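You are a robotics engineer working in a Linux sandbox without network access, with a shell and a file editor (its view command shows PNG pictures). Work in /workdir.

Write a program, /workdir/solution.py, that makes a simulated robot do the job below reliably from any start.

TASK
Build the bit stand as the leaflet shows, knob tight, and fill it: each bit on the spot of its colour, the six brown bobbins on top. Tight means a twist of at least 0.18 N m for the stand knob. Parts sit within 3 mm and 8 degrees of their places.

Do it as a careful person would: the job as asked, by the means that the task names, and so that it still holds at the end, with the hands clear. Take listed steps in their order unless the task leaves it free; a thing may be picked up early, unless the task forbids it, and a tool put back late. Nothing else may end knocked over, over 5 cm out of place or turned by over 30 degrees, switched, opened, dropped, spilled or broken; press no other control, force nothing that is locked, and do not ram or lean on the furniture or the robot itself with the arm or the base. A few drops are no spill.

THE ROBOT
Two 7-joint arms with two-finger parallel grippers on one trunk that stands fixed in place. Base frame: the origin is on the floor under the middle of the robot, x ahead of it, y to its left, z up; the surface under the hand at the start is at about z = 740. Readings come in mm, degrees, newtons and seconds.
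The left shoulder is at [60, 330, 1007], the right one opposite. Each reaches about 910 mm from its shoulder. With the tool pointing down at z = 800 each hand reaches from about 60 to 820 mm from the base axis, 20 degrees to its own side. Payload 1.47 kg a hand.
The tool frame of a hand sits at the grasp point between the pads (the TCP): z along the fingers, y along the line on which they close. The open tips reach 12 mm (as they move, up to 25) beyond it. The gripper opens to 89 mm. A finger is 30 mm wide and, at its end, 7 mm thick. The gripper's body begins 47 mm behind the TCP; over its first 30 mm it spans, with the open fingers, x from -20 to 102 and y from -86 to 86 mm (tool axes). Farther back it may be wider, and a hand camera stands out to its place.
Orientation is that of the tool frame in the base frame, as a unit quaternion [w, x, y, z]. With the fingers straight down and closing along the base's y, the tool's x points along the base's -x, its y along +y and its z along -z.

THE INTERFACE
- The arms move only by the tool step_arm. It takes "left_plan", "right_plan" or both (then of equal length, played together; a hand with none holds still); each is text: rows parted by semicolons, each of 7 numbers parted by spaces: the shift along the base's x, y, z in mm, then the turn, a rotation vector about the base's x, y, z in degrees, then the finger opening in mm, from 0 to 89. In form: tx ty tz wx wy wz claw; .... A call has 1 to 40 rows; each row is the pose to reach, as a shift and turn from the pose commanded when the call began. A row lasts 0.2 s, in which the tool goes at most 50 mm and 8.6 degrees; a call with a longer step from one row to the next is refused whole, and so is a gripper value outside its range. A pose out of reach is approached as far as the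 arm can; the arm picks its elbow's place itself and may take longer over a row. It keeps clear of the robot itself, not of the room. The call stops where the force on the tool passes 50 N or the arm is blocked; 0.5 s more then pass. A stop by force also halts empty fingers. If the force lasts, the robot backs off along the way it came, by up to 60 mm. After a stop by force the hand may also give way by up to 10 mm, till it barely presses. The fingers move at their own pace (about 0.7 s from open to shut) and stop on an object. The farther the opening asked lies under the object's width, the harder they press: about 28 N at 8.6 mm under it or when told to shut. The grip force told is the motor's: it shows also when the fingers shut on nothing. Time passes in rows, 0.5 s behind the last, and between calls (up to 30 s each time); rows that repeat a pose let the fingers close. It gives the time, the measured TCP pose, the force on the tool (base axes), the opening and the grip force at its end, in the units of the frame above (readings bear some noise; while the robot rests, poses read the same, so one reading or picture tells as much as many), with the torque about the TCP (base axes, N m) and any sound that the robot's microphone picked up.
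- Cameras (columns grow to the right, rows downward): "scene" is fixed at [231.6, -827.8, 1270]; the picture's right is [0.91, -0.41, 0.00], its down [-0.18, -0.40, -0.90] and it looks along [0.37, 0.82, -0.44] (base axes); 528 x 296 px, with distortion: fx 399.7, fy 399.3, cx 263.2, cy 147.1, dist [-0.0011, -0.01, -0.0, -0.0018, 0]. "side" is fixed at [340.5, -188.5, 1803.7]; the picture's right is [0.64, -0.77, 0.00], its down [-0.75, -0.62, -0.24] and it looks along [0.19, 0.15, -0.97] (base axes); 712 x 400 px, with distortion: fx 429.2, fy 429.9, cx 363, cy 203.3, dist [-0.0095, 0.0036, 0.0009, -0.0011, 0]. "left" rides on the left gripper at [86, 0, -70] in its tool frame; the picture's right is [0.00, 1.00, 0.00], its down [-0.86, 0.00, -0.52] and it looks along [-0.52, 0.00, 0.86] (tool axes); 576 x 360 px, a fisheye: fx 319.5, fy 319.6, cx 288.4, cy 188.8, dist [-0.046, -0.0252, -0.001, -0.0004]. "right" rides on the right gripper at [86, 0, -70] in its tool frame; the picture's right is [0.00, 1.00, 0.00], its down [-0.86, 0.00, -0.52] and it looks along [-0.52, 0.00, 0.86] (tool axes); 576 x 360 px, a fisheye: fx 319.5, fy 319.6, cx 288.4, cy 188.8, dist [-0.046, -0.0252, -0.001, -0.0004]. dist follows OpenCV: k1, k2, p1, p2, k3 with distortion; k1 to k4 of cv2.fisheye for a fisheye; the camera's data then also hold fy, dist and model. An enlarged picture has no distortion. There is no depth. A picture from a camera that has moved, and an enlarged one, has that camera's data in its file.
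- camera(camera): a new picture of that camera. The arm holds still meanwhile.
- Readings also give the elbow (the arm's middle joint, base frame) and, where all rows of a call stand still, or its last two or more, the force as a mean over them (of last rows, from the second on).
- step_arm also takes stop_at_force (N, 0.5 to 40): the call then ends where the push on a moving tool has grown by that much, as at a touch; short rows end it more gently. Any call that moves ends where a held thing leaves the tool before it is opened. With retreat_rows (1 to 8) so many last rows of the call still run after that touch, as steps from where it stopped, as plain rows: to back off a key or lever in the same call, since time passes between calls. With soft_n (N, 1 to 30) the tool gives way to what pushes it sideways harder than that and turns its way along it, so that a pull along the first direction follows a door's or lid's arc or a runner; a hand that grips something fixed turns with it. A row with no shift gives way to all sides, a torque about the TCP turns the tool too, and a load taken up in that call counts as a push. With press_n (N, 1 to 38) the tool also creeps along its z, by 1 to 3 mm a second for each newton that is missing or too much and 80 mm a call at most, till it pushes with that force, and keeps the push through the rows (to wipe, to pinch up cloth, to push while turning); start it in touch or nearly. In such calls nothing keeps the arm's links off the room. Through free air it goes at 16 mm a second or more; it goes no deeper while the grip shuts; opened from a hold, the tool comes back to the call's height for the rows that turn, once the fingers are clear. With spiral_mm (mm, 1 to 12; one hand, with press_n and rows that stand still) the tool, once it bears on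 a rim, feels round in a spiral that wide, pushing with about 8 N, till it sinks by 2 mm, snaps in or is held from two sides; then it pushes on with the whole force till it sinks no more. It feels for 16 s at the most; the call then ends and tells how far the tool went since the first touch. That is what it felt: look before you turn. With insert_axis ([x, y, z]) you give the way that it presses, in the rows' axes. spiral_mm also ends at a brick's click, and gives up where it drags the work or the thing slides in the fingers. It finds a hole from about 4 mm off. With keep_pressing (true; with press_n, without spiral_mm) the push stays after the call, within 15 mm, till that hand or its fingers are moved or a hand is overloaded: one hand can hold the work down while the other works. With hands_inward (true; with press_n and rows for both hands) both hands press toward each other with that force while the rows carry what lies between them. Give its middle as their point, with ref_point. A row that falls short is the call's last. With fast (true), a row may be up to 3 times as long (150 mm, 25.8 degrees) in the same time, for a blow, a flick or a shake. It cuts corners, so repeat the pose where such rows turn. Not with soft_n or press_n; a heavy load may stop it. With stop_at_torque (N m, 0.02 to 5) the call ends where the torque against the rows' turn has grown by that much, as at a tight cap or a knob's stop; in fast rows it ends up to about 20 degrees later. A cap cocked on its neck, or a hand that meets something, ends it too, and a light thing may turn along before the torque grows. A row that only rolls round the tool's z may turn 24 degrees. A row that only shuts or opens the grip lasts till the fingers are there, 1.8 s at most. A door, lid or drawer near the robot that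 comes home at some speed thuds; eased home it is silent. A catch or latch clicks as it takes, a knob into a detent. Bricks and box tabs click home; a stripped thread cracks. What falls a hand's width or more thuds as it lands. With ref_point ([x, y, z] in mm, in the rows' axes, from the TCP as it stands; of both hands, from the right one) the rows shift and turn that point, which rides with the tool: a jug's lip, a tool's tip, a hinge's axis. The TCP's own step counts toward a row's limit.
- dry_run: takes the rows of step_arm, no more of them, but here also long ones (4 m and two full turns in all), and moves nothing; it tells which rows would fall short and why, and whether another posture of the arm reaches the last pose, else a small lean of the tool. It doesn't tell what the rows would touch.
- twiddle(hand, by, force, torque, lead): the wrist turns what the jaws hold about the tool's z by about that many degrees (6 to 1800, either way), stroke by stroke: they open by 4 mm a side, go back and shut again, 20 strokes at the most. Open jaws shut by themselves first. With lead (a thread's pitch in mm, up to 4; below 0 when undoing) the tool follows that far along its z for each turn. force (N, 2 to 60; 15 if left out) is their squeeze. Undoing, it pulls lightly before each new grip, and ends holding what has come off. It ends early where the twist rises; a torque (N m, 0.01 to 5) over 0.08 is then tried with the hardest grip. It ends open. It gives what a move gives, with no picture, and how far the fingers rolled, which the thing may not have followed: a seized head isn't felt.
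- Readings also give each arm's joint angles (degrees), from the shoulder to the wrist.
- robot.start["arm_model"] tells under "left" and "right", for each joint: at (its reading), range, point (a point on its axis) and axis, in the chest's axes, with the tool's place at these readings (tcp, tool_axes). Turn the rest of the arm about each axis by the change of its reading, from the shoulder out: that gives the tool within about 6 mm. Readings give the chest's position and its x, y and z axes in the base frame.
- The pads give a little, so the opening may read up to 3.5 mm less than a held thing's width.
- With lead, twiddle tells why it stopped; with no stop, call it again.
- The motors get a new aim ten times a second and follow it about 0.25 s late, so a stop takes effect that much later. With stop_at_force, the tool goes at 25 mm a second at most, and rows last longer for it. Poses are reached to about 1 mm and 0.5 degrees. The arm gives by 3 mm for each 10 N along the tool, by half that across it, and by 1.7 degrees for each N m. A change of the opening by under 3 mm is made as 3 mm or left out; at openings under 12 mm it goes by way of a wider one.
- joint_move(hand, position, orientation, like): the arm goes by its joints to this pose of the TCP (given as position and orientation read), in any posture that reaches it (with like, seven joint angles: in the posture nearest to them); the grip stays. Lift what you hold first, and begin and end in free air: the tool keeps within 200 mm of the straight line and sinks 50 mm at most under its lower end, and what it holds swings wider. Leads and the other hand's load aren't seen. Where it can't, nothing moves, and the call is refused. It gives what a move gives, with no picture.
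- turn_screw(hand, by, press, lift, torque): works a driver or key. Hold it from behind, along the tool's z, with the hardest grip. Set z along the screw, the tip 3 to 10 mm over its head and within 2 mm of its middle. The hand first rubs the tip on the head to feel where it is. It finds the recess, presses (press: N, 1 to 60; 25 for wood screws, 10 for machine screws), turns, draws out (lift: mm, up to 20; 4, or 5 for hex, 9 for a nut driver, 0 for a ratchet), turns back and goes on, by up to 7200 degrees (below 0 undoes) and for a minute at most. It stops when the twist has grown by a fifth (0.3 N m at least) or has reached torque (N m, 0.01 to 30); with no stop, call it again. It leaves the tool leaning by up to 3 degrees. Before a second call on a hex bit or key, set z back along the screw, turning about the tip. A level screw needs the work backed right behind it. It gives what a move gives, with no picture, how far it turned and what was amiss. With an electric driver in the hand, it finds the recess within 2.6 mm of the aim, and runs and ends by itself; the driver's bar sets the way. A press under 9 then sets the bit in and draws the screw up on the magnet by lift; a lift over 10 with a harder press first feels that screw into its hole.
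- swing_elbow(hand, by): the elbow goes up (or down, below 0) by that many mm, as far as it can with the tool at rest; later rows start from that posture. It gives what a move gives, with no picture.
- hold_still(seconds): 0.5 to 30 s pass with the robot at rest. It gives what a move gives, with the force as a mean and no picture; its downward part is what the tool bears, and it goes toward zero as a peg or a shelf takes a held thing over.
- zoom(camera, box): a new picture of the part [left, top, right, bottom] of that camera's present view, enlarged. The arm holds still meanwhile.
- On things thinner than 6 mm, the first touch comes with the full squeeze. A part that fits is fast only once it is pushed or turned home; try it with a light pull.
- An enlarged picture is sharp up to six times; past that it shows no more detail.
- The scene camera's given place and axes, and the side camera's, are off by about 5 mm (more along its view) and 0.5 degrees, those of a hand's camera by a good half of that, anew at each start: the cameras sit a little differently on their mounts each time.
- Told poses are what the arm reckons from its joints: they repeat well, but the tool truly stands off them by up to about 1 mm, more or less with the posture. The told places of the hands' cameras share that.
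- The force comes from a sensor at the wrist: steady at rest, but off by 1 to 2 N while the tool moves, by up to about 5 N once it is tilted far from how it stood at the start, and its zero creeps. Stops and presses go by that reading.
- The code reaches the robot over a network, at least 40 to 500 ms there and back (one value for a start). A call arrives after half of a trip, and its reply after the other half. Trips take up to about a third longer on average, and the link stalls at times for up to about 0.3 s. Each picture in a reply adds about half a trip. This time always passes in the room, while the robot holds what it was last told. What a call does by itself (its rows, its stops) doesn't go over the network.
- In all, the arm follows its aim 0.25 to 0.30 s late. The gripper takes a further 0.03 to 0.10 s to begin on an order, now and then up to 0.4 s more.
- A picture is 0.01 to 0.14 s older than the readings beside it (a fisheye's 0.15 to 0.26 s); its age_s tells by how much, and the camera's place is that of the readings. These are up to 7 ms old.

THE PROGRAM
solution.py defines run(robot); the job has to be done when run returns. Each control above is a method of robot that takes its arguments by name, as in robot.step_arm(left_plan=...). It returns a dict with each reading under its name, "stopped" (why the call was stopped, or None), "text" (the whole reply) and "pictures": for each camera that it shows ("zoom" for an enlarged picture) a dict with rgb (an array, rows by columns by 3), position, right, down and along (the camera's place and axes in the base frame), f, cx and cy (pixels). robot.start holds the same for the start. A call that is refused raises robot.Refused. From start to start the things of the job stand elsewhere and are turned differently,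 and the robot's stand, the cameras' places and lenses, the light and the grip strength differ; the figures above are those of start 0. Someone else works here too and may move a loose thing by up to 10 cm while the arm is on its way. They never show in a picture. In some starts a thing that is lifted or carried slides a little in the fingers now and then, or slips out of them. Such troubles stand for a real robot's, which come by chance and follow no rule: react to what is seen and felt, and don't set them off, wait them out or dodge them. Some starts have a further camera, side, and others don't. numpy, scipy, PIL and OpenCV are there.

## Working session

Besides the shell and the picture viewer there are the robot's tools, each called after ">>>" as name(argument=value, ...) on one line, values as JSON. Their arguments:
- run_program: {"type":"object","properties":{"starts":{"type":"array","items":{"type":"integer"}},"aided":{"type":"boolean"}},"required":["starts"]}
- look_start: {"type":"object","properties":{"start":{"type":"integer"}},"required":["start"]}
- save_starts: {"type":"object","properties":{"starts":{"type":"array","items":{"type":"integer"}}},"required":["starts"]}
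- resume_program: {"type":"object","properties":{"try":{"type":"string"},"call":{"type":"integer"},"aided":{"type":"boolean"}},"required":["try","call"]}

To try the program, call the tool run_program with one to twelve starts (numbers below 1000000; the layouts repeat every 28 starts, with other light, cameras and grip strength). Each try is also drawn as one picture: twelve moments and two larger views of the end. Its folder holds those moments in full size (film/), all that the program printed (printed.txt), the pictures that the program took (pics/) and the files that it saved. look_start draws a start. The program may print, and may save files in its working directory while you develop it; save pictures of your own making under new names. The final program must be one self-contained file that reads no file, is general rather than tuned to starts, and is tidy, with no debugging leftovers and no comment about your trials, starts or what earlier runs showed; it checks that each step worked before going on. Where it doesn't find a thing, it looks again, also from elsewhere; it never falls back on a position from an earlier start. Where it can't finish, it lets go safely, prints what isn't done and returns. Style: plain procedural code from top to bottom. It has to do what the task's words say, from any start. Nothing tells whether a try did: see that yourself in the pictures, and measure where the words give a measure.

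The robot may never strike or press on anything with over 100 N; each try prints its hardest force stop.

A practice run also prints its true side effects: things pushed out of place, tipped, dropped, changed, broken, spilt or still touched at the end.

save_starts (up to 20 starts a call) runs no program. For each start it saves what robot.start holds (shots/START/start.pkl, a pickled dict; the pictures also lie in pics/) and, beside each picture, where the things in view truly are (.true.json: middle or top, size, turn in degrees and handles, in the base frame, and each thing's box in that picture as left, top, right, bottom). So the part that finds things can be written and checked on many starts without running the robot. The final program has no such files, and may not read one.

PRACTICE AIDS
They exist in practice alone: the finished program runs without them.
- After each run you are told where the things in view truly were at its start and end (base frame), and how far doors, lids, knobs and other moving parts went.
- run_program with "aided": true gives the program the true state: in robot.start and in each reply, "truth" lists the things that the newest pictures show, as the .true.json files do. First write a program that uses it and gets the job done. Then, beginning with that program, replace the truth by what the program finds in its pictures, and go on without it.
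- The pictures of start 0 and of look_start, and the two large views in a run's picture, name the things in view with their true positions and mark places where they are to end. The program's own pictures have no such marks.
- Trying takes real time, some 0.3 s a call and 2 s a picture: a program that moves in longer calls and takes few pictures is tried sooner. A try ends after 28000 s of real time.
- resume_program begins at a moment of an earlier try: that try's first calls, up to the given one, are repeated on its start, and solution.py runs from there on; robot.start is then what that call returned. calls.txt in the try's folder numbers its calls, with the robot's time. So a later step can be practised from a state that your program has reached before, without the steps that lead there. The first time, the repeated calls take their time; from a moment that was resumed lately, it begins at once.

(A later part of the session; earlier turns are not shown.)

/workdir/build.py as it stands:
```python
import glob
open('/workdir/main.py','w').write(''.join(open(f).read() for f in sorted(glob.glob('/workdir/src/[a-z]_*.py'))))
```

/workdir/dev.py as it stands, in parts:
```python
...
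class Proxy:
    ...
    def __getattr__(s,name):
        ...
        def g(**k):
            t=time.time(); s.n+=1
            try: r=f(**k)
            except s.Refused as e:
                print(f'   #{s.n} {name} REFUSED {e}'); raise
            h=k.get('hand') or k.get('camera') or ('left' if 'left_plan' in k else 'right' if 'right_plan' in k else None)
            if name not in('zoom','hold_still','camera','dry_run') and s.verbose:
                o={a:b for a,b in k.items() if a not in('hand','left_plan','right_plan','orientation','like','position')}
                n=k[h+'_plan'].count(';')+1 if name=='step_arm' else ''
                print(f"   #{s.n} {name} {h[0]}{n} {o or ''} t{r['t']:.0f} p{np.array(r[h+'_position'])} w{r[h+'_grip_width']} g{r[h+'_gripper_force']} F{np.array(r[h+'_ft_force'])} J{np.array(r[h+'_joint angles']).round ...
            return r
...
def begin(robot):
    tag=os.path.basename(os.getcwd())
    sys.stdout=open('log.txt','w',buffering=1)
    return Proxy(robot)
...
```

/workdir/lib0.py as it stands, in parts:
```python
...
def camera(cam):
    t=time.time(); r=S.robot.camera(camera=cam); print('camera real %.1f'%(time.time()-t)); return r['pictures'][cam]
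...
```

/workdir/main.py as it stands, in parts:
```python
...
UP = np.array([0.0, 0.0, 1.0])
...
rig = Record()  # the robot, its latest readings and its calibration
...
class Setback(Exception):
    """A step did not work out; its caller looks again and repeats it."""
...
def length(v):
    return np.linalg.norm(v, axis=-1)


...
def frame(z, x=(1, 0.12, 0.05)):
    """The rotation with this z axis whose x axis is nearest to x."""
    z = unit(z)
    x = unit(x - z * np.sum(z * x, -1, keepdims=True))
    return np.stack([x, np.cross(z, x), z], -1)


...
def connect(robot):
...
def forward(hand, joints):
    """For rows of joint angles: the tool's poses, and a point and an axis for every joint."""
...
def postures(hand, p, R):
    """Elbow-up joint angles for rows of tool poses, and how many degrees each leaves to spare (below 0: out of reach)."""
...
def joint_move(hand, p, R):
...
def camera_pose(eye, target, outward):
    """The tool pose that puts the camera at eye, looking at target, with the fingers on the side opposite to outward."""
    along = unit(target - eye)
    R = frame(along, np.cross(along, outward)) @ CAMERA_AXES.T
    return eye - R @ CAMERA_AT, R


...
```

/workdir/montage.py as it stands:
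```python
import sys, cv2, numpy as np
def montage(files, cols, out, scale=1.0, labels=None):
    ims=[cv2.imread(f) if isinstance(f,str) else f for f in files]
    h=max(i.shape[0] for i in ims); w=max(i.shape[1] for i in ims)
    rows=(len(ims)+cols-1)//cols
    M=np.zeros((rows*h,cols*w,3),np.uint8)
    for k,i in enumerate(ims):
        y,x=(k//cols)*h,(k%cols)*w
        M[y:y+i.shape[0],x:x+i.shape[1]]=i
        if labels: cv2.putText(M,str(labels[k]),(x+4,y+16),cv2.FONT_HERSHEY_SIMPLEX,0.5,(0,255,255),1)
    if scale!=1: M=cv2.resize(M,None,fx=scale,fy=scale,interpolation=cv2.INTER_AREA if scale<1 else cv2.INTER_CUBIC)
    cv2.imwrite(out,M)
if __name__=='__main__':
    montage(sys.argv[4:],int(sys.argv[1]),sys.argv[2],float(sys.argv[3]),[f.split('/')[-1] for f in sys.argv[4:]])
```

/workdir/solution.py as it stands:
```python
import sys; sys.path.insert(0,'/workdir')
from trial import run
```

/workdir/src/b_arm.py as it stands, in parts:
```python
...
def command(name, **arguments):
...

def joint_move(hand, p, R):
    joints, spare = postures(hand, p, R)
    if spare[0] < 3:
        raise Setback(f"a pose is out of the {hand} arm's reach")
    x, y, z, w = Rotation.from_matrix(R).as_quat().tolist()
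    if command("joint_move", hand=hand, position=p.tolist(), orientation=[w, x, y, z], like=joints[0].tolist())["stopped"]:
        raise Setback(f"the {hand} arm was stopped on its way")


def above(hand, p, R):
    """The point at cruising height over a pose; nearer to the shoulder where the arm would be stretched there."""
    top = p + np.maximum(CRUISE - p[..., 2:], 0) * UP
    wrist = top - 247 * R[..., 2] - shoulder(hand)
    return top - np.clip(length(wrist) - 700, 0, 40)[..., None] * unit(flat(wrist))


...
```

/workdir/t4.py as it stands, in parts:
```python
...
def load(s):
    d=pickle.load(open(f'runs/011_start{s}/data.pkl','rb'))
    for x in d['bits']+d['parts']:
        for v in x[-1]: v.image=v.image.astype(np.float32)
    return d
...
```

```bash
cd /workdir && grep -E '#(894|897|898) ' runs/012_start0/log.txt | cut -c1-600; grep 'leant' runs/012_start[02]/log.txt | sed -E 's/.*(start.).*#([0-9]+) ([a-z_]+ .).*p(\[[^]]*\]).*J(\[[^]]*\]).*the (.* leant[^|]*).*/\1 \2 \3 \4 \5 \6/' | sed -E 's/ +/ /g' | awk 'NR%4==0' | cut -c1-200; python - <<'EOF'
import cv2,numpy as np
a=cv2.imread('/workdir/start0/pics/000_side.png'); b=cv2.imread('/workdir/start0/pics/000_scene.png')
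a=cv2.resize(a,(1280,int(a.shape[0]*1280/a.shape[1]))); b=cv2.resize(b,(1280,int(b.shape[0]*1280/b.shape[1])))
cv2.imwrite('/workdir/tmp/m.png',(255*(np.vstack([a,b])/255.)**0.6).astype(np.uint8))
EOF
```

```text
   #894 joint_move l  t1424 p[311.4  71.7 979.1] w88.8 g0.0 F[-0.7  0.1 -0.5] J[ 43 -46   7 167 -12  26  15]  
   #897 joint_move l  t1428 p[345.3  90.2 976. ] w88.8 g0.0 F[-1.6  0.5 -0.5] J[ 39 -41   0 163   5  27  -5] STOP stopped (left hand): the arm was blocked (forearm on something outside); the commanded pose is now the measured one the left forearm leant on something, up to 84 N|hardest press of base, trunk or arm so far: 81 N|stops so far: 1|stopped (left hand): the arm was blocked (forearm on something outside); the commanded pose is now the measured one
   #898 joint_move l  t1429 p[326.6  85.  976.4] w88.8 g0.1 F[-1.  -0.2 -0.4] J[ 41 -46   3 167  -3  25   4] STOP stopped (left hand): the arm was blocked (forearm on something outside); the commanded pose is now the measured one the left forearm leant on something, up to 16 N|hardest press of base, trunk or arm so far: 81 N|stops so far: 2|stopped (left hand): the arm was blocked (forearm on something outside); the commanded pose is now the measured one
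start0 902 joint_move l [348.7 93.8 972.3] [ 41 -40 -3 163 9 26 -11] left forearm leant on something, up to 70 N
start0 918 joint_move l [345.4 91.3 972.5] [ 42 -41 -4 164 7 26 -8] left forearm leant on something, up to 65 N
start0 1298 joint_move l [347.5 89.6 974.9] [ 40 -41 -2 164 7 25 -8] left forearm leant on something, up to 26 N
start0 1789 joint_move l [351.5 202.7 985. ] [ 26 -52 6 163 -16 46 21] left forearm leant on something, up to 16 N
start0 1806 joint_move l [351.4 191.7 987. ] [ 23 -51 12 162 -12 46 19] left forearm leant on something, up to 34 N
start0 2312 joint_move l [376.5 183.1 981. ] [ 24 -48 1 166 0 31 0] left forearm leant on something, up to 16 N
start0 2583 joint_move l [352.4 188.9 988.8] [ 20 -50 5 160 6 46 -6] left forearm leant on something, up to 38 N
start2 1176 joint_move l [341.7 165.2 985.4] [ 24 -55 16 167 -9 38 15] left forearm leant on something, up to 60 N
start2 1869 joint_move l [351.1 194.8 986.8] [ 23 -51 11 162 -12 46 19] left forearm leant on something, up to 51 N
start2 1875 joint_move l [347.1 194. 982.6] [ 26 -53 6 164 -12 45 16] left forearm leant on something, up to 40 N
start2 1883 joint_move l [340.6 199. 978.8] [ 25 -53 3 164 -5 47 7] left forearm leant on something, up to 28 N
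start2 1887 joint_move l [341.5 188.1 989.3] [ 26 -52 6 162 -8 48 12] left forearm leant on something, up to 66 N
start2 1985 joint_move l [318.5 77.2 978.1] [ 42 -46 6 167 -10 24 13] left forearm leant on something, up to 13 N
start2 2543 joint_move l [389.2 139.9 981.5] [ 35 -40 -9 163 20 25 -23] left forearm leant on something, up to 26 N
```

View /workdir/tmp/m.png

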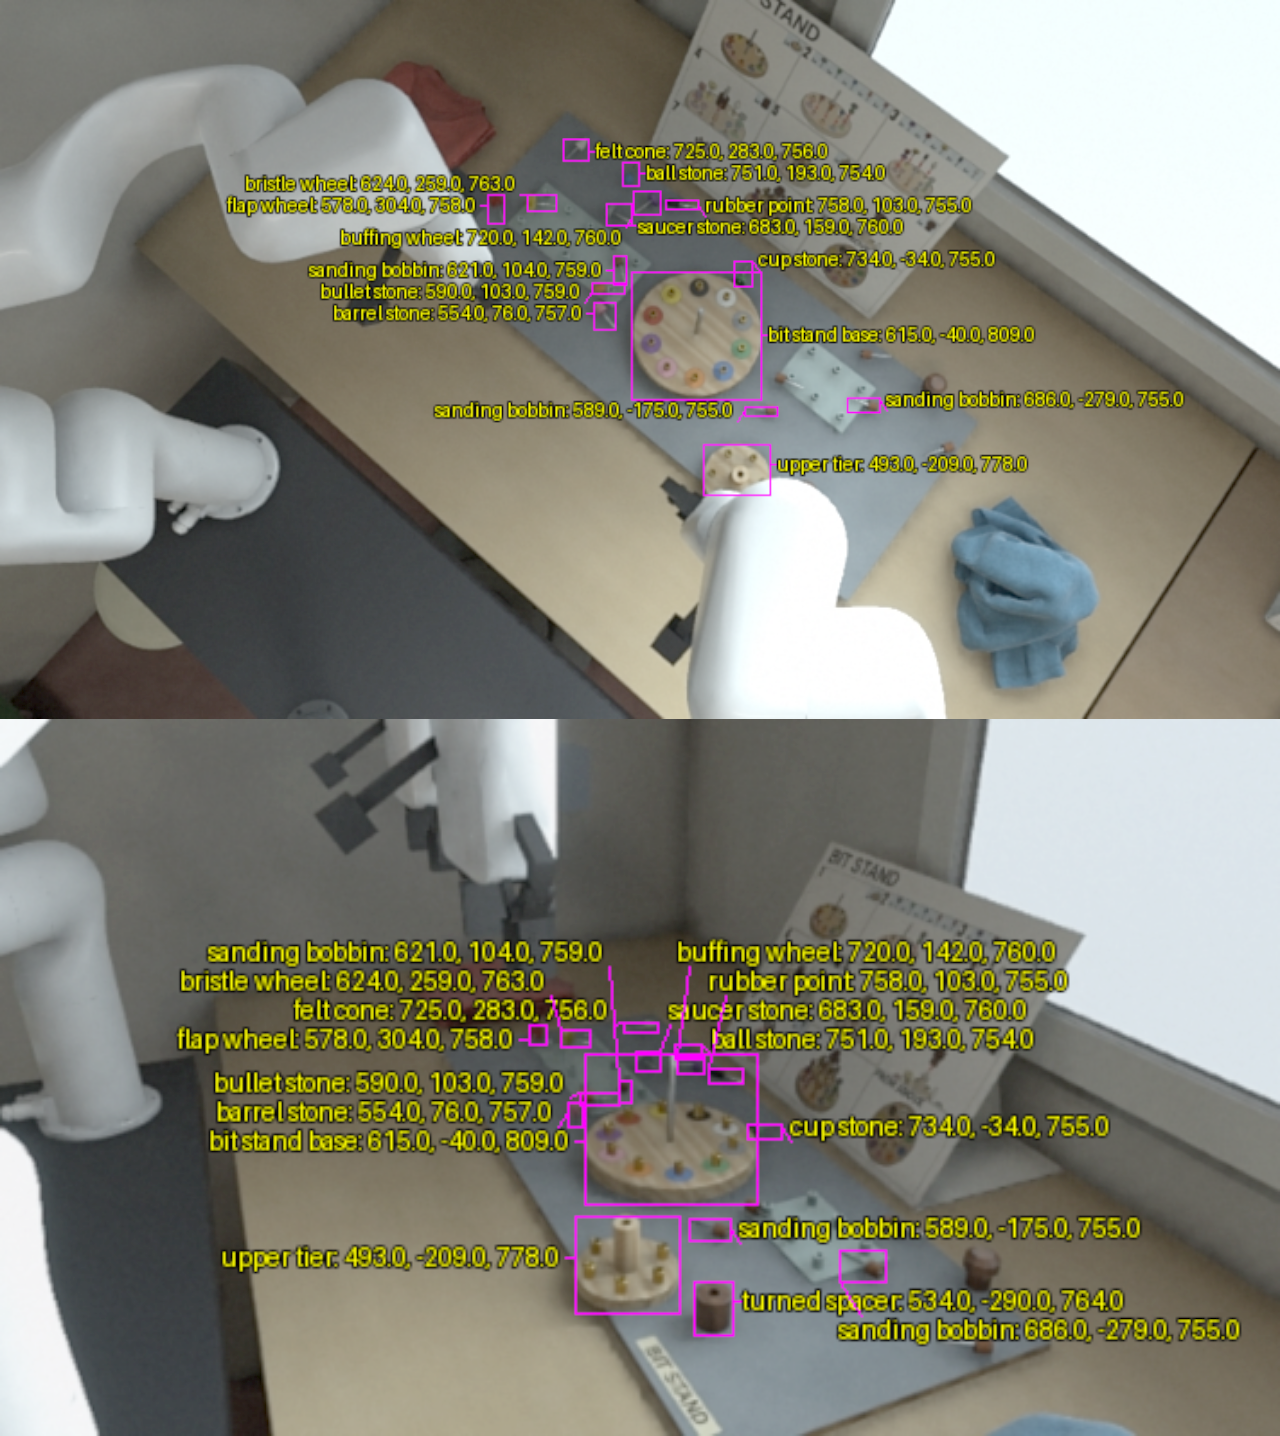

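```bash
cd /workdir && cat off.py; cat > t16.py <<'EOF'
import pickle,re,numpy as np,main as M
np.set_printoptions(precision=0,suppress=True,linewidth=200)
class R: pass
r=R(); r.start=pickle.load(open('shots/0/start.pkl','rb')); M.connect(r)
for s in (0,2):
  k=0
  for l in open(f'runs/012_start{s}/log.txt'):
    if 'leant' in l and 'STOP' in l:
        k+=1
        if k%4: continue
        J=np.array(re.search(r'J\[([^]]*)\]',l)[1].split(),float); t,_,P,A=M.forward('left',J[None])
        print(s,J,'elbow',P[0,3],'j5',P[0,4],'wrist',P[0,5],'j7',P[0,6])
for J in ([43,-46,7,167,-12,26,15],[17,-33,0,158,0,25,0],[-36,-45,-7,154,20,49,-52],[0,-31,-1,156,-1,24,1],[26,-19,0,147,0,22,0]):
    t,_,P,A=M.forward('left',np.array([J],float)); print('ok',J,P[0,3],P[0,4],P[0,5])
print(M.rig.arm['left'].range)
EOF
python t16.py
```

```text
"offline helpers"
import pickle,numpy as np,cv2,time
import main as M
from main import *
from montage import montage
np.set_printoptions(precision=2,suppress=True,linewidth=200)
def fake(s=0):
    st=pickle.load(open(f'/workdir/shots/{s}/start.pkl','rb')); connect(Record(start=st,Refused=KeyError)); return st
def rgb_of(view,g=0.7): return np.clip((np.clip(np.exp(view.image)-12,0,255)[...,::-1]/255.)**g*255,0,255).astype(np.uint8).copy()
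def draw(view,shape,p,R,im=None,col=(0,255,0),screens=()):
    if im is None: im=rgb_of(view)
    X,N=outline(view,shape,p,R,screens)
    for u,v in project(view,X): cv2.circle(im,(int(round(u)),int(round(v))),0,col,-1)
    return im
0 [ 39. -40.  -4. 162.  12.  28. -13.] elbow [ -53.  426. 1265.] j5 [ 212.  228. 1149.] wrist [ 212.  228. 1149.] j7 [ 306.  163. 1102.]
0 [ 42. -41.  -4. 164.   6.  26.  -7.] elbow [ -51.  435. 1262.] j5 [ 201.  224. 1141.] wrist [ 201.  224. 1141.] j7 [ 291.  152. 1096.]
0 [ 40. -39.  -8. 162.  19.  27. -22.] elbow [ -46.  428. 1267.] j5 [ 222.  237. 1145.] wrist [ 222.  237. 1145.] j7 [ 318.  177. 1097.]
0 [ 26. -49.   8. 161. -17.  47.  22.] elbow [-111.  406. 1238.] j5 [ 188.  231. 1181.] wrist [ 188.  231. 1181.] j7 [ 284.  187. 1118.]
0 [ 29. -44.   7. 159. -18.  46.  30.] elbow [ -88.  405. 1254.] j5 [ 199.  218. 1178.] wrist [ 199.  218. 1178.] j7 [ 291.  170. 1112.]
0 [ 20. -50.   5. 160.   6.  46.  -6.] elbow [-121.  391. 1235.] j5 [ 200.  257. 1190.] wrist [ 200.  257. 1190.] j7 [ 301.  216. 1133.]
2 [ 28. -42.   2. 160.  -1.  37.   2.] elbow [ -80.  402. 1260.] j5 [ 216.  237. 1167.] wrist [ 216.  237. 1167.] j7 [ 313.  185. 1111.]
2 [ 24. -53.   6. 165.  -8.  44.  12.] elbow [-127.  407. 1225.] j5 [ 182.  251. 1168.] wrist [ 182.  251. 1168.] j7 [ 281.  207. 1110.]
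2 [ 23. -54.   6. 164.  -3.  47.   6.] elbow [-132.  406. 1221.] j5 [ 181.  254. 1176.] wrist [ 181.  254. 1176.] j7 [ 280.  211. 1117.]
2 [ 26. -52.   6. 162.  -8.  47.  12.] elbow [-121.  412. 1228.] j5 [ 183.  243. 1183.] wrist [ 183.  243. 1183.] j7 [ 281.  196. 1124.]
2 [ 41. -41.  -2. 164.   4.  25.  -5.] elbow [ -54.  432. 1262.] j5 [ 198.  220. 1141.] wrist [ 198.  220. 1141.] j7 [ 288.  147. 1099.]
ok [43, -46, 7, 167, -12, 26, 15] [ -72.  444. 1248.] [ 159.  204. 1137.] [ 159.  204. 1137.]
ok [17, -33, 0, 158, 0, 25, 0] [ -51.  364. 1281.] [ 260.  269. 1148.] [ 260.  269. 1148.]
ok [-36, -45, -7, 154, 20, 49, -52] [ -82.  235. 1251.] [ 184.  461. 1211.] [ 184.  461. 1211.]
ok [0, -31, -1, 156, -1, 24, 1] [ -46.  331. 1285.] [ 279.  335. 1152.] [ 279.  335. 1152.]
ok [26, -19, 0, 147, 0, 22, 0] [  19.  350. 1301.] [ 304.  211. 1151.] [ 304.  211. 1151.]
[[-175.  175.]
 [-116.  118.]
 [-175.  175.]
 [  -3.  181.]
 [-175.  175.]
 [ -95.  178.]
 [-175.  175.]]
```

```bash
cd /workdir && cat > exp2.py <<'EOF'
import sys; sys.path.insert(0,'/workdir')
from dev import *
from main import *
def run(robot):
    robot=begin(robot); connect(robot); k=0
    for hand,eye,tgt in (('right',(330,-120,1120),(-100,450,1300)),('right',(400,-150,1120),(250,700,1300)),('left',(330,120,1120),(-100,-450,1300)),('left',(450,150,1120),(450,-700,1250))):
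        try:
            p,R=camera_pose(np.array(eye,float),np.array(tgt,float),UP)
            print(hand,postures(hand,p,R))
            q=Rotation.from_matrix(R).as_quat().tolist()
            if k==0: joint_move('left',np.array([500,400,1020.]),frame([0.3,0,-0.9],UP))
            if k==2: joint_move('right',np.array([500,-400,1020.]),frame([0.3,0,-0.9],UP))
            robot.joint_move(hand=hand,position=p.tolist(),orientation=[q[3]]+q[:3]); rig.readings.update(robot.hold_still(seconds=1))
            im=robot.camera(camera=hand)['pictures'][hand]['rgb']; cv2.imwrite(f'room{k}.png',(255*(im[...,::-1]/255.)**.6).astype(np.uint8))
        except Exception as e: print(e)
        k+=1
EOF
echo "import sys; sys.path.insert(0,'/workdir')
from exp2 import run" > solution.py
```

```text
(no output)
```

>>> run_program(starts=[0,7])

```text
start 0: the program ran to its end; ended at 7 s after 6 calls; force stops 0; side effects: none; picture: runs/013_start0/film.png
truly, at the start (base frame, mm): bit stand base middle [615.0, -40.0, 809.0], turned -90.0 degrees; barrel stone middle [554.0, 76.0, 757.0], turned 167.0 degrees; bullet stone middle [590.0, 103.0, 759.0], turned -130.0 degrees; ball stone middle [751.0, 193.0, 754.0], turned -73.0 degrees; cup stone middle [734.0, -34.0, 755.0], turned -76.0 degrees; saucer stone middle [683.0, 159.0, 760.0], turned -172.0 degrees; felt cone middle [725.0, 283.0, 756.0], turned 85.0 degrees; rubber point middle [758.0, 103.0, 755.0], turned -151.0 degrees; bristle wheel middle [624.0, 259.0, 763.0], turned -147.0 degrees; flap wheel middle [578.0, 304.0, 758.0], turned 150.0 degrees; buffing wheel middle [720.0, 142.0, 760.0], turned 78.0 degrees; turned spacer middle [534.0, -290.0, 764.0], turned -26.0 degrees;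 upper tier middle [493.0, -209.0, 778.0], turned 89.0 degrees; sanding bobbin middle [621.0, 104.0, 759.0], turned 147.0 degrees; sanding bobbin middle [589.0, -175.0, 755.0], turned 33.0 degrees; sanding bobbin middle [686.0, -279.0, 755.0], turned 21.0 degrees
truly, at the end (base frame, mm): bit stand base middle [615.0, -40.0, 809.0], turned -90.0 degrees; barrel stone middle [554.0, 76.0, 757.0], turned 167.0 degrees; bullet stone middle [590.0, 103.0, 759.0], turned -130.0 degrees; ball stone middle [751.0, 193.0, 754.0], turned -73.0 degrees; cup stone middle [734.0, -34.0, 755.0], turned -76.0 degrees; saucer stone middle [683.0, 159.0, 760.0], turned -172.0 degrees; felt cone middle [725.0, 283.0, 756.0], turned 85.0 degrees; rubber point middle [758.0, 103.0, 755.0], turned -151.0 degrees; bristle wheel middle [624.0, 259.0, 763.0], turned -147.0 degrees; flap wheel middle [578.0, 304.0, 758.0], turned 150.0 degrees; buffing wheel middle [720.0, 142.0, 760.0], turned 78.0 degrees; turned spacer middle [534.0, -290.0, 764.0], turned -26.0 degrees; upper tier middle [493.0, -209.0, 778.0], turned 89.0 degrees; sanding bobbin middle [621.0, 104.0, 759.0], turned 147.0 degrees; sanding bobbin middle [589.0, -175.0, 755.0], turned 33.0 degrees; sanding bobbin middle [686.0, -279.0, 755.0], turned 21.0 degrees

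start 7: the program ran to its end; ended at 8 s after 6 calls; force stops 0; side effects: none; picture: runs/013_start7/film.png
truly, at the start (base frame, mm): bit stand base middle [620.0, -40.0, 809.0], turned -90.0 degrees; barrel stone middle [643.0, 56.0, 757.0], turned 86.0 degrees; bullet stone middle [685.0, 94.0, 755.0], turned -10.0 degrees; ball stone middle [728.0, 318.0, 754.0], turned -40.0 degrees; cup stone middle [573.0, -168.0, 754.0], turned 157.0 degrees; saucer stone middle [557.0, 134.0, 760.0], turned 24.0 degrees; felt cone middle [728.0, 265.0, 756.0], turned -152.0 degrees; rubber point middle [642.0, -151.0, 755.0], turned -89.0 degrees; bristle wheel middle [581.0, 311.0, 759.0], turned 75.0 degrees; flap wheel middle [678.0, 217.0, 758.0], turned 66.0 degrees; buffing wheel middle [738.0, 66.0, 760.0], turned 20.0 degrees; turned spacer middle [503.0, -315.0, 764.0], turned -54.0 degrees; upper tier middle [453.0, -218.0, 776.0], turned 119.0 degrees; sanding bobbin middle [761.0, -168.0, 755.0], turned -135.0 degrees; sanding bobbin middle [731.0, -89.0, 755.0], turned 109.0 degrees; sanding bobbin middle [778.0, -333.0, 761.0], turned -98.0 degrees
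truly, at the end (base frame, mm): bit stand base middle [620.0, -40.0, 809.0], turned -90.0 degrees; barrel stone middle [643.0, 56.0, 757.0], turned 86.0 degrees; bullet stone middle [685.0, 94.0, 755.0], turned -10.0 degrees; ball stone middle [728.0, 318.0, 754.0], turned -40.0 degrees; cup stone middle [573.0, -168.0, 754.0], turned 157.0 degrees; saucer stone middle [557.0, 134.0, 760.0], turned 24.0 degrees; felt cone middle [728.0, 265.0, 756.0], turned -152.0 degrees; rubber point middle [642.0, -151.0, 755.0], turned -89.0 degrees; bristle wheel middle [581.0, 311.0, 759.0], turned 75.0 degrees; flap wheel middle [678.0, 217.0, 758.0], turned 66.0 degrees; buffing wheel middle [738.0, 66.0, 760.0], turned 20.0 degrees; turned spacer middle [503.0, -315.0, 764.0], turned -54.0 degrees; upper tier middle [453.0, -218.0, 776.0], turned 119.0 degrees; sanding bobbin middle [761.0, -168.0, 755.0], turned -135.0 degrees; sanding bobbin middle [731.0, -89.0, 755.0], turned 109.0 degrees; sanding bobbin middle [778.0, -333.0, 761.0], turned -98.0 degrees
```

```bash
cd /workdir; cut -c1-200 runs/013_start0/log.txt; python montage.py 2 tmp/m.png 1 runs/013_start*/room*.png
```

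```text
right (array([[  15.62,   15.87,    2.36,  143.83,   92.37,  137.67, -150.51]]), array([24.49]))
   #1 joint_move l  t4 p[ 500.1  399.6 1020. ] w88.8 g0.1 F[-0.3 -0.1 -0.1] J[ -8 -19  -2 134   4  48 -12]  
   #2 joint_move REFUSED it found no way there; nothing moved
it found no way there; nothing moved
right (array([[   5.84,   15.91,    4.51,  142.27,  108.49,  128.04, -151.78]]), array([23.22]))
   #3 joint_move REFUSED it found no way there; nothing moved
it found no way there; nothing moved
left (array([[  15.68,   15.9 ,    2.39,  143.77,   92.43,  137.65, -150.48]]), array([24.52]))
   #4 joint_move r  t7 p[ 500.4 -400.7 1020.1] w88.8 g0.1 F[ 0.2  0.1 -0.2] J[-10 -19  -1 133   4  48 -12]  
   #5 joint_move REFUSED it found no way there; nothing moved
it found no way there; nothing moved
left (array([[   2.6 ,   18.49,    6.82,  136.41,  115.3 ,  120.12, -151.3 ]]), array([23.7]))
   #6 joint_move REFUSED it found no way there; nothing moved
it found no way there; nothing moved[ WARN:0@0.012] global loadsave.cpp:275 findDecoder imread_('runs/013_start*/room*.png'): can't open/read file: check file path/integrity
Traceback (most recent call last):
  File "/workdir/montage.py", line 14, in <module>
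    montage(sys.argv[4:],int(sys.argv[1]),sys.argv[2],float(sys.argv[3]),[f.split('/')[-1] for f in sys.argv[4:]])
    ~~~~~~~^^^^^^^^^^^^^^^^^^^^^^^^^^^^^^^^^^^^^^^^^^^^^^^^^^^^^^^^^^^^^^^^^^^^^^^^^^^^^^^^^^^^^^^^^^^^^^^^^^^^^^^
  File "/workdir/montage.py", line 4, in montage
    h=max(i.shape[0] for i in ims); w=max(i.shape[1] for i in ims)
  File "/workdir/montage.py", line 4, in <genexpr>
    h=max(i.shape[0] for i in ims); w=max(i.shape[1] for i in ims)
          ^^^^^^^
AttributeError: 'NoneType' object has no attribute 'shape'
```

View /workdir/tmp/m.png

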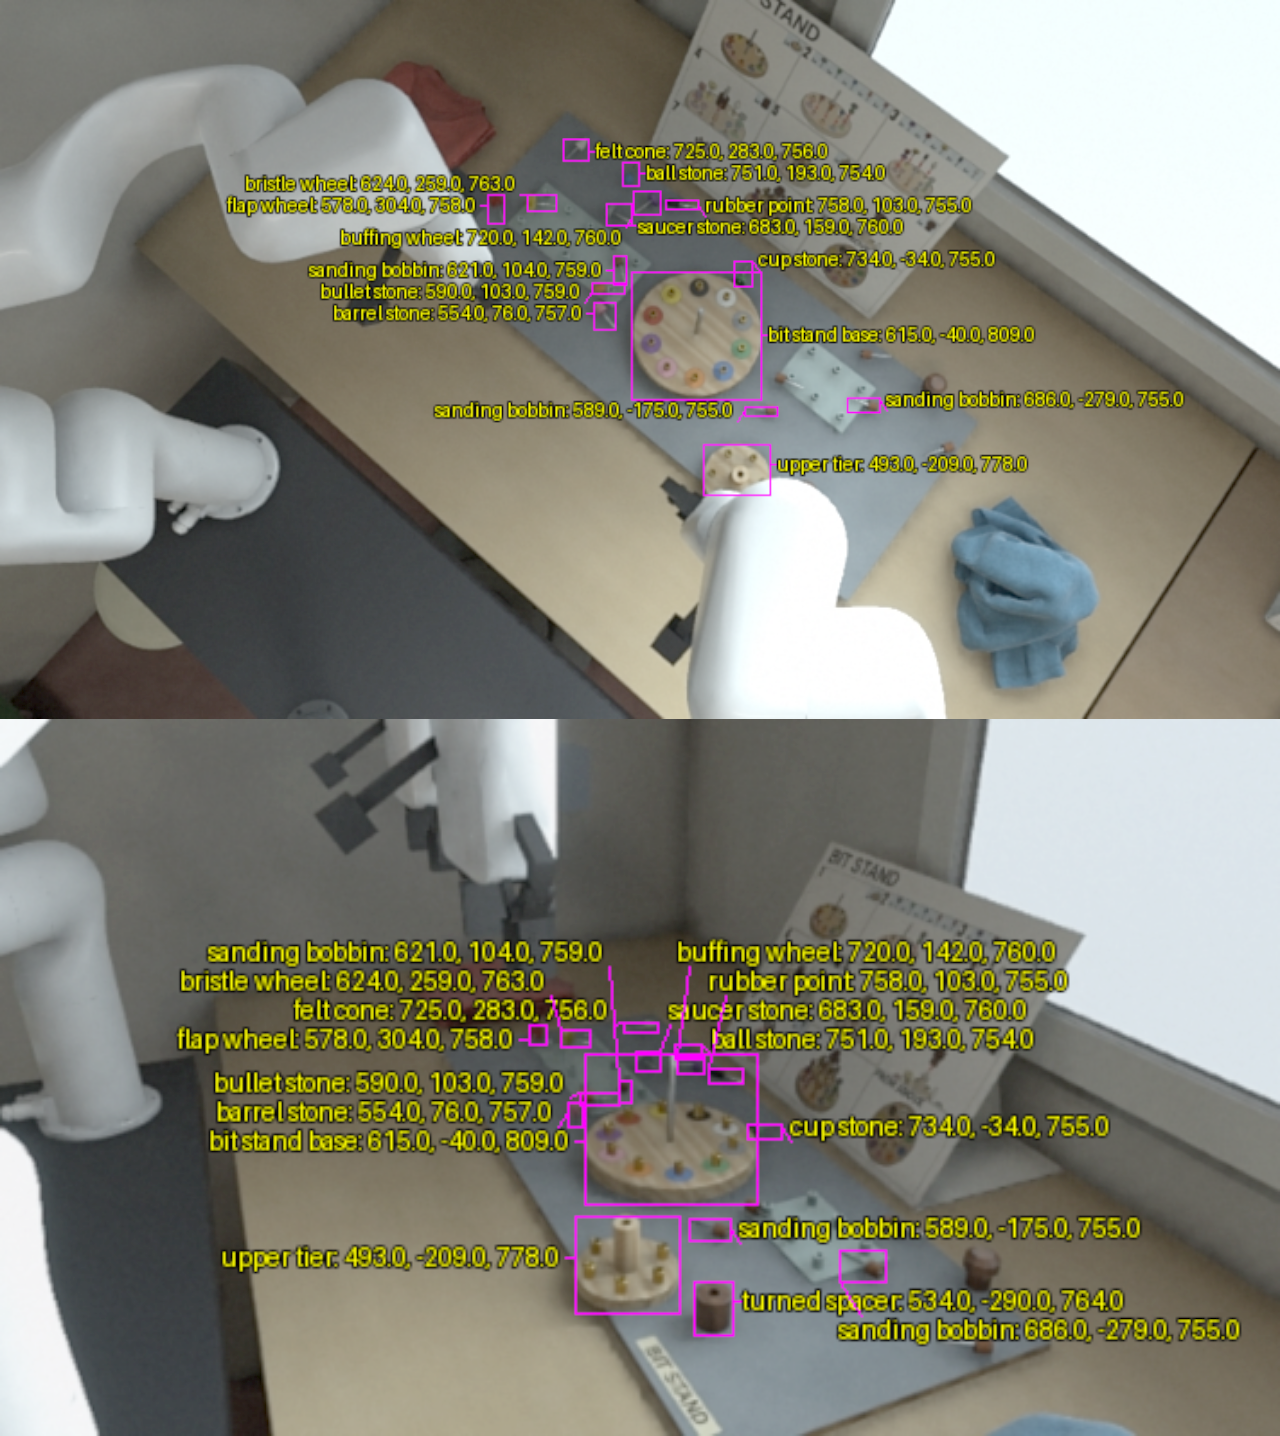

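```bash
cd /workdir && python - <<'EOF'
import re
s=open('src/b_arm.py').read()
old=s[s.index('def joint_move('):s.index('def above(')]
new='''def swing(hand, goal, p=None, R=None, splits=3):
    """Goes to a posture by the joints. Where the tool would sag or stray on the way, goes by a raised halfway posture."""
    path = np.linspace(rig.readings[hand + "_joint angles"], goal, 11)
    tcps, tools = forward(hand, path)[:2]
    strays = tcps - np.linspace(tcps[0], tcps[-1], 11)
    if splits == 0 or (strays[:, 2].min() > -30 and length(strays).max() < 150):
        x, y, z, w = Rotation.from_matrix(tools[-1] if R is None else R).as_quat().tolist()
        position = (tcps[-1] if p is None else p).tolist()
        try:
            stopped = command("joint_move", hand=hand, position=position, orientation=[w, x, y, z], like=goal.tolist())["stopped"]
        except Setback:
            if splits == 0:
                raise
        else:
            if stopped:
                raise Setback(f"the {hand} arm was stopped on its way")
            return
    halfways = path[5] + np.outer(np.arange(-20, 21), [0, 0.6, 0, 0.8, 0, 0, 0])
    swing(hand, halfways[np.abs(forward(hand, halfways)[0][:, 2] - tcps[[0, -1], 2].mean() - 15).argmin()], splits=splits - 1)
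    swing(hand, goal, p, R, splits - 1)


def joint_move(hand, p, R):
    joints, spare = postures(hand, p, R)
    if spare[0] < 3:
        raise Setback(f"a pose is out of the {hand} arm's reach")
    swing(hand, joints[0], p, R)


'''
open('src/b_arm.py','w').write(s.replace(old,new))
s=open('exp2.py').read()
s=s.replace("robot.joint_move(hand=hand,position=p.tolist(),orientation=[q[3]]+q[:3])","joint_move(hand,p,R)")
open('exp2.py','w').write(s)
s=open('dev.py').read()
s=s.replace("if not l.startswith(('left_','right_','t:','chest')))[:400]","if not l.startswith(('left_','right_','t:','chest','stopped','stops so','hardest')) and 'joints allow' not in l)[:400]")
open('dev.py','w').write(s)
EOF
python build.py
```

```text
(no output)
```

>>> run_program(starts=[7])

```text
start 7: the program ran to its end; ended at 34 s after 31 calls; force stops 0; side effects: none; picture: runs/014_start7/film.png
truly, at the start (base frame, mm): bit stand base middle [620.0, -40.0, 809.0], turned -90.0 degrees; barrel stone middle [643.0, 56.0, 757.0], turned 86.0 degrees; bullet stone middle [685.0, 94.0, 755.0], turned -10.0 degrees; ball stone middle [728.0, 318.0, 754.0], turned -40.0 degrees; cup stone middle [573.0, -168.0, 754.0], turned 157.0 degrees; saucer stone middle [557.0, 134.0, 760.0], turned 24.0 degrees; felt cone middle [728.0, 265.0, 756.0], turned -152.0 degrees; rubber point middle [642.0, -151.0, 755.0], turned -89.0 degrees; bristle wheel middle [581.0, 311.0, 759.0], turned 75.0 degrees; flap wheel middle [678.0, 217.0, 758.0], turned 66.0 degrees; buffing wheel middle [738.0, 66.0, 760.0], turned 20.0 degrees; turned spacer middle [503.0, -315.0, 764.0], turned -54.0 degrees; upper tier middle [453.0, -218.0, 776.0], turned 119.0 degrees; sanding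 bobbin middle [761.0, -168.0, 755.0], turned -135.0 degrees; sanding bobbin middle [731.0, -89.0, 755.0], turned 109.0 degrees; sanding bobbin middle [778.0, -333.0, 761.0], turned -98.0 degrees
truly, at the end (base frame, mm): bit stand base middle [620.0, -40.0, 809.0], turned -90.0 degrees; barrel stone middle [643.0, 56.0, 757.0], turned 86.0 degrees; bullet stone middle [685.0, 94.0, 755.0], turned -10.0 degrees; ball stone middle [728.0, 318.0, 754.0], turned -40.0 degrees; cup stone middle [573.0, -168.0, 754.0], turned 157.0 degrees; saucer stone middle [557.0, 134.0, 760.0], turned 24.0 degrees; felt cone middle [728.0, 265.0, 756.0], turned -152.0 degrees; rubber point middle [642.0, -151.0, 755.0], turned -89.0 degrees; bristle wheel middle [581.0, 311.0, 759.0], turned 75.0 degrees; flap wheel middle [678.0, 217.0, 758.0], turned 66.0 degrees; buffing wheel middle [738.0, 66.0, 760.0], turned 20.0 degrees; turned spacer middle [503.0, -315.0, 764.0], turned -54.0 degrees; upper tier middle [453.0, -218.0, 776.0], turned 119.0 degrees; sanding bobbin middle [761.0, -168.0, 755.0], turned -135.0 degrees; sanding bobbin middle [731.0, -89.0, 755.0], turned 109.0 degrees; sanding bobbin middle [778.0, -333.0, 761.0], turned -98.0 degrees
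```

```bash
cd /workdir; cut -c1-200 runs/014_start7/log.txt; python montage.py 2 tmp/m.png 1.1 runs/014_start*/room*.png
```

```text
right (array([[  15.61,   15.91,    2.37,  143.81,   92.34,  137.67, -150.56]]), array([24.44]))
   #1 joint_move l  t4 p[ 500.1  400.5 1020.1] w88.7 g0.0 F[-1.1 -0.6 -1.1] J[ -9 -19  -2 134   4  48 -12]  
   #2 joint_move r  t6 p[ 236.9  -85.3 1079.4] w88.7 g0.0 F[0.1 0.1 0. ] J[  50  -14  -25  122   35  106 -144]  
   #3 joint_move REFUSED it found no way there; nothing moved
   #4 joint_move r  t7 p[ 202.8  -32.4 1111.9] w88.7 g0.0 F[ 0.  -0.1  0.1] J[  33   -2  -11  129   64  122 -147]  
   #5 joint_move REFUSED it found no way there; nothing moved
   #6 joint_move REFUSED it found no way there; nothing moved
joint_move was refused: it found no way there; nothing moved
right (array([[   5.83,   15.95,    4.52,  142.25,  108.47,  128.04, -151.83]]), array([23.17]))
   #7 joint_move REFUSED it found no way there; nothing moved
   #8 joint_move REFUSED it found no way there; nothing moved
   #9 joint_move r  t10 p[ 236.7  -16.3 1131.3] w88.7 g0.0 F[-0.1 -0.3 -0.3] J[  32    1  -13  130   75  124 -148]  
   #10 joint_move r  t11 p[ 277.   -11.4 1124.9] w88.7 g0.1 F[-0.2 -0.1  0. ] J[  20    6   -4  135   86  125 -150]  
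   #11 joint_move REFUSED it found no way there; nothing moved
   #12 joint_move r  t12 p[ 330.   -18.2 1131.4] w88.7 g0.1 F[0. 0. 0.] J[  12   10    1  137   97  126 -151]  
   #13 joint_move r  t13 p[ 381.4  -41.6 1104.4] w88.7 g0.1 F[-0.1 -0.4  0. ] J[   6   16    5  142  108  128 -152]  
left (array([[  15.65,   15.99,    2.4 ,  143.72,   92.36,  137.65, -150.55]]), array([24.45]))
   #16 joint_move r  t18 p[ 422.2 -126.1 1077.5] w88.7 g0.0 F[-0.3 -0.3  0. ] J[  1 -11  -1 125  56  87 -82]  
   #17 joint_move r  t19 p[ 482.  -266.3 1062.9] w88.7 g0.0 F[-0.1 -0.4  0. ] J[ -4 -18  -1 125  30  68 -47]  
   #18 joint_move r  t21 p[ 500.  -399.7 1019.8] w88.7 g0.0 F[ 0.2 -0.2  0. ] J[-10 -19   0 134   5  48 -13]  
   #19 joint_move l  t22 p[ 468.9  262.4 1065.6] w88.7 g0.1 F[0.7 0.4 0. ] J[ -1 -19  -2 125  25  70 -46]  
   #20 joint_move l  t24 p[ 381.2  121.5 1078. ] w88.7 g0.0 F[3.3 0.9 2.2] J[  5 -13  -1 124  48  92 -81]  
   #21 joint_move REFUSED it found no way there; nothing moved
   #22 joint_move l  t26 p[ 289.5   39.2 1110.8] w88.7 g0.1 F[4.8 0.  5.6] J[  12   -2   -1  129   70  115 -116]  
   #23 joint_move REFUSED it found no way there; nothing moved
   #24 joint_move REFUSED it found no way there; nothing moved
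joint_move was refused: it found no way there; nothing moved
left (array([[   2.55,   18.57,    6.85,  136.37,  115.24,  120.13, -151.35]]), array([23.65]))
   #25 joint_move REFUSED it found no way there; nothing moved
   #26 joint_move REFUSED it found no way there; nothing moved
   #27 joint_move l  t28 p[ 322.6   23.7 1130.3] w88.7 g0.0 F[ 5.  -0.6  6.1] J[  12    2   -1  129   81  116 -125]  
   #28 joint_move l  t29 p[ 357.9   18.9 1119.1] w88.7 g0.1 F[ 4.  -1.1  6.1] J[  11    8   -1  132   93  118 -133]  
   #29 joint_move l  t31 p[ 449.7   41.4 1098.5] w88.7 g0.1 F[ 3.1 -2.3  5.7] J[ -53   42   66  135   96   90 -158]  
```

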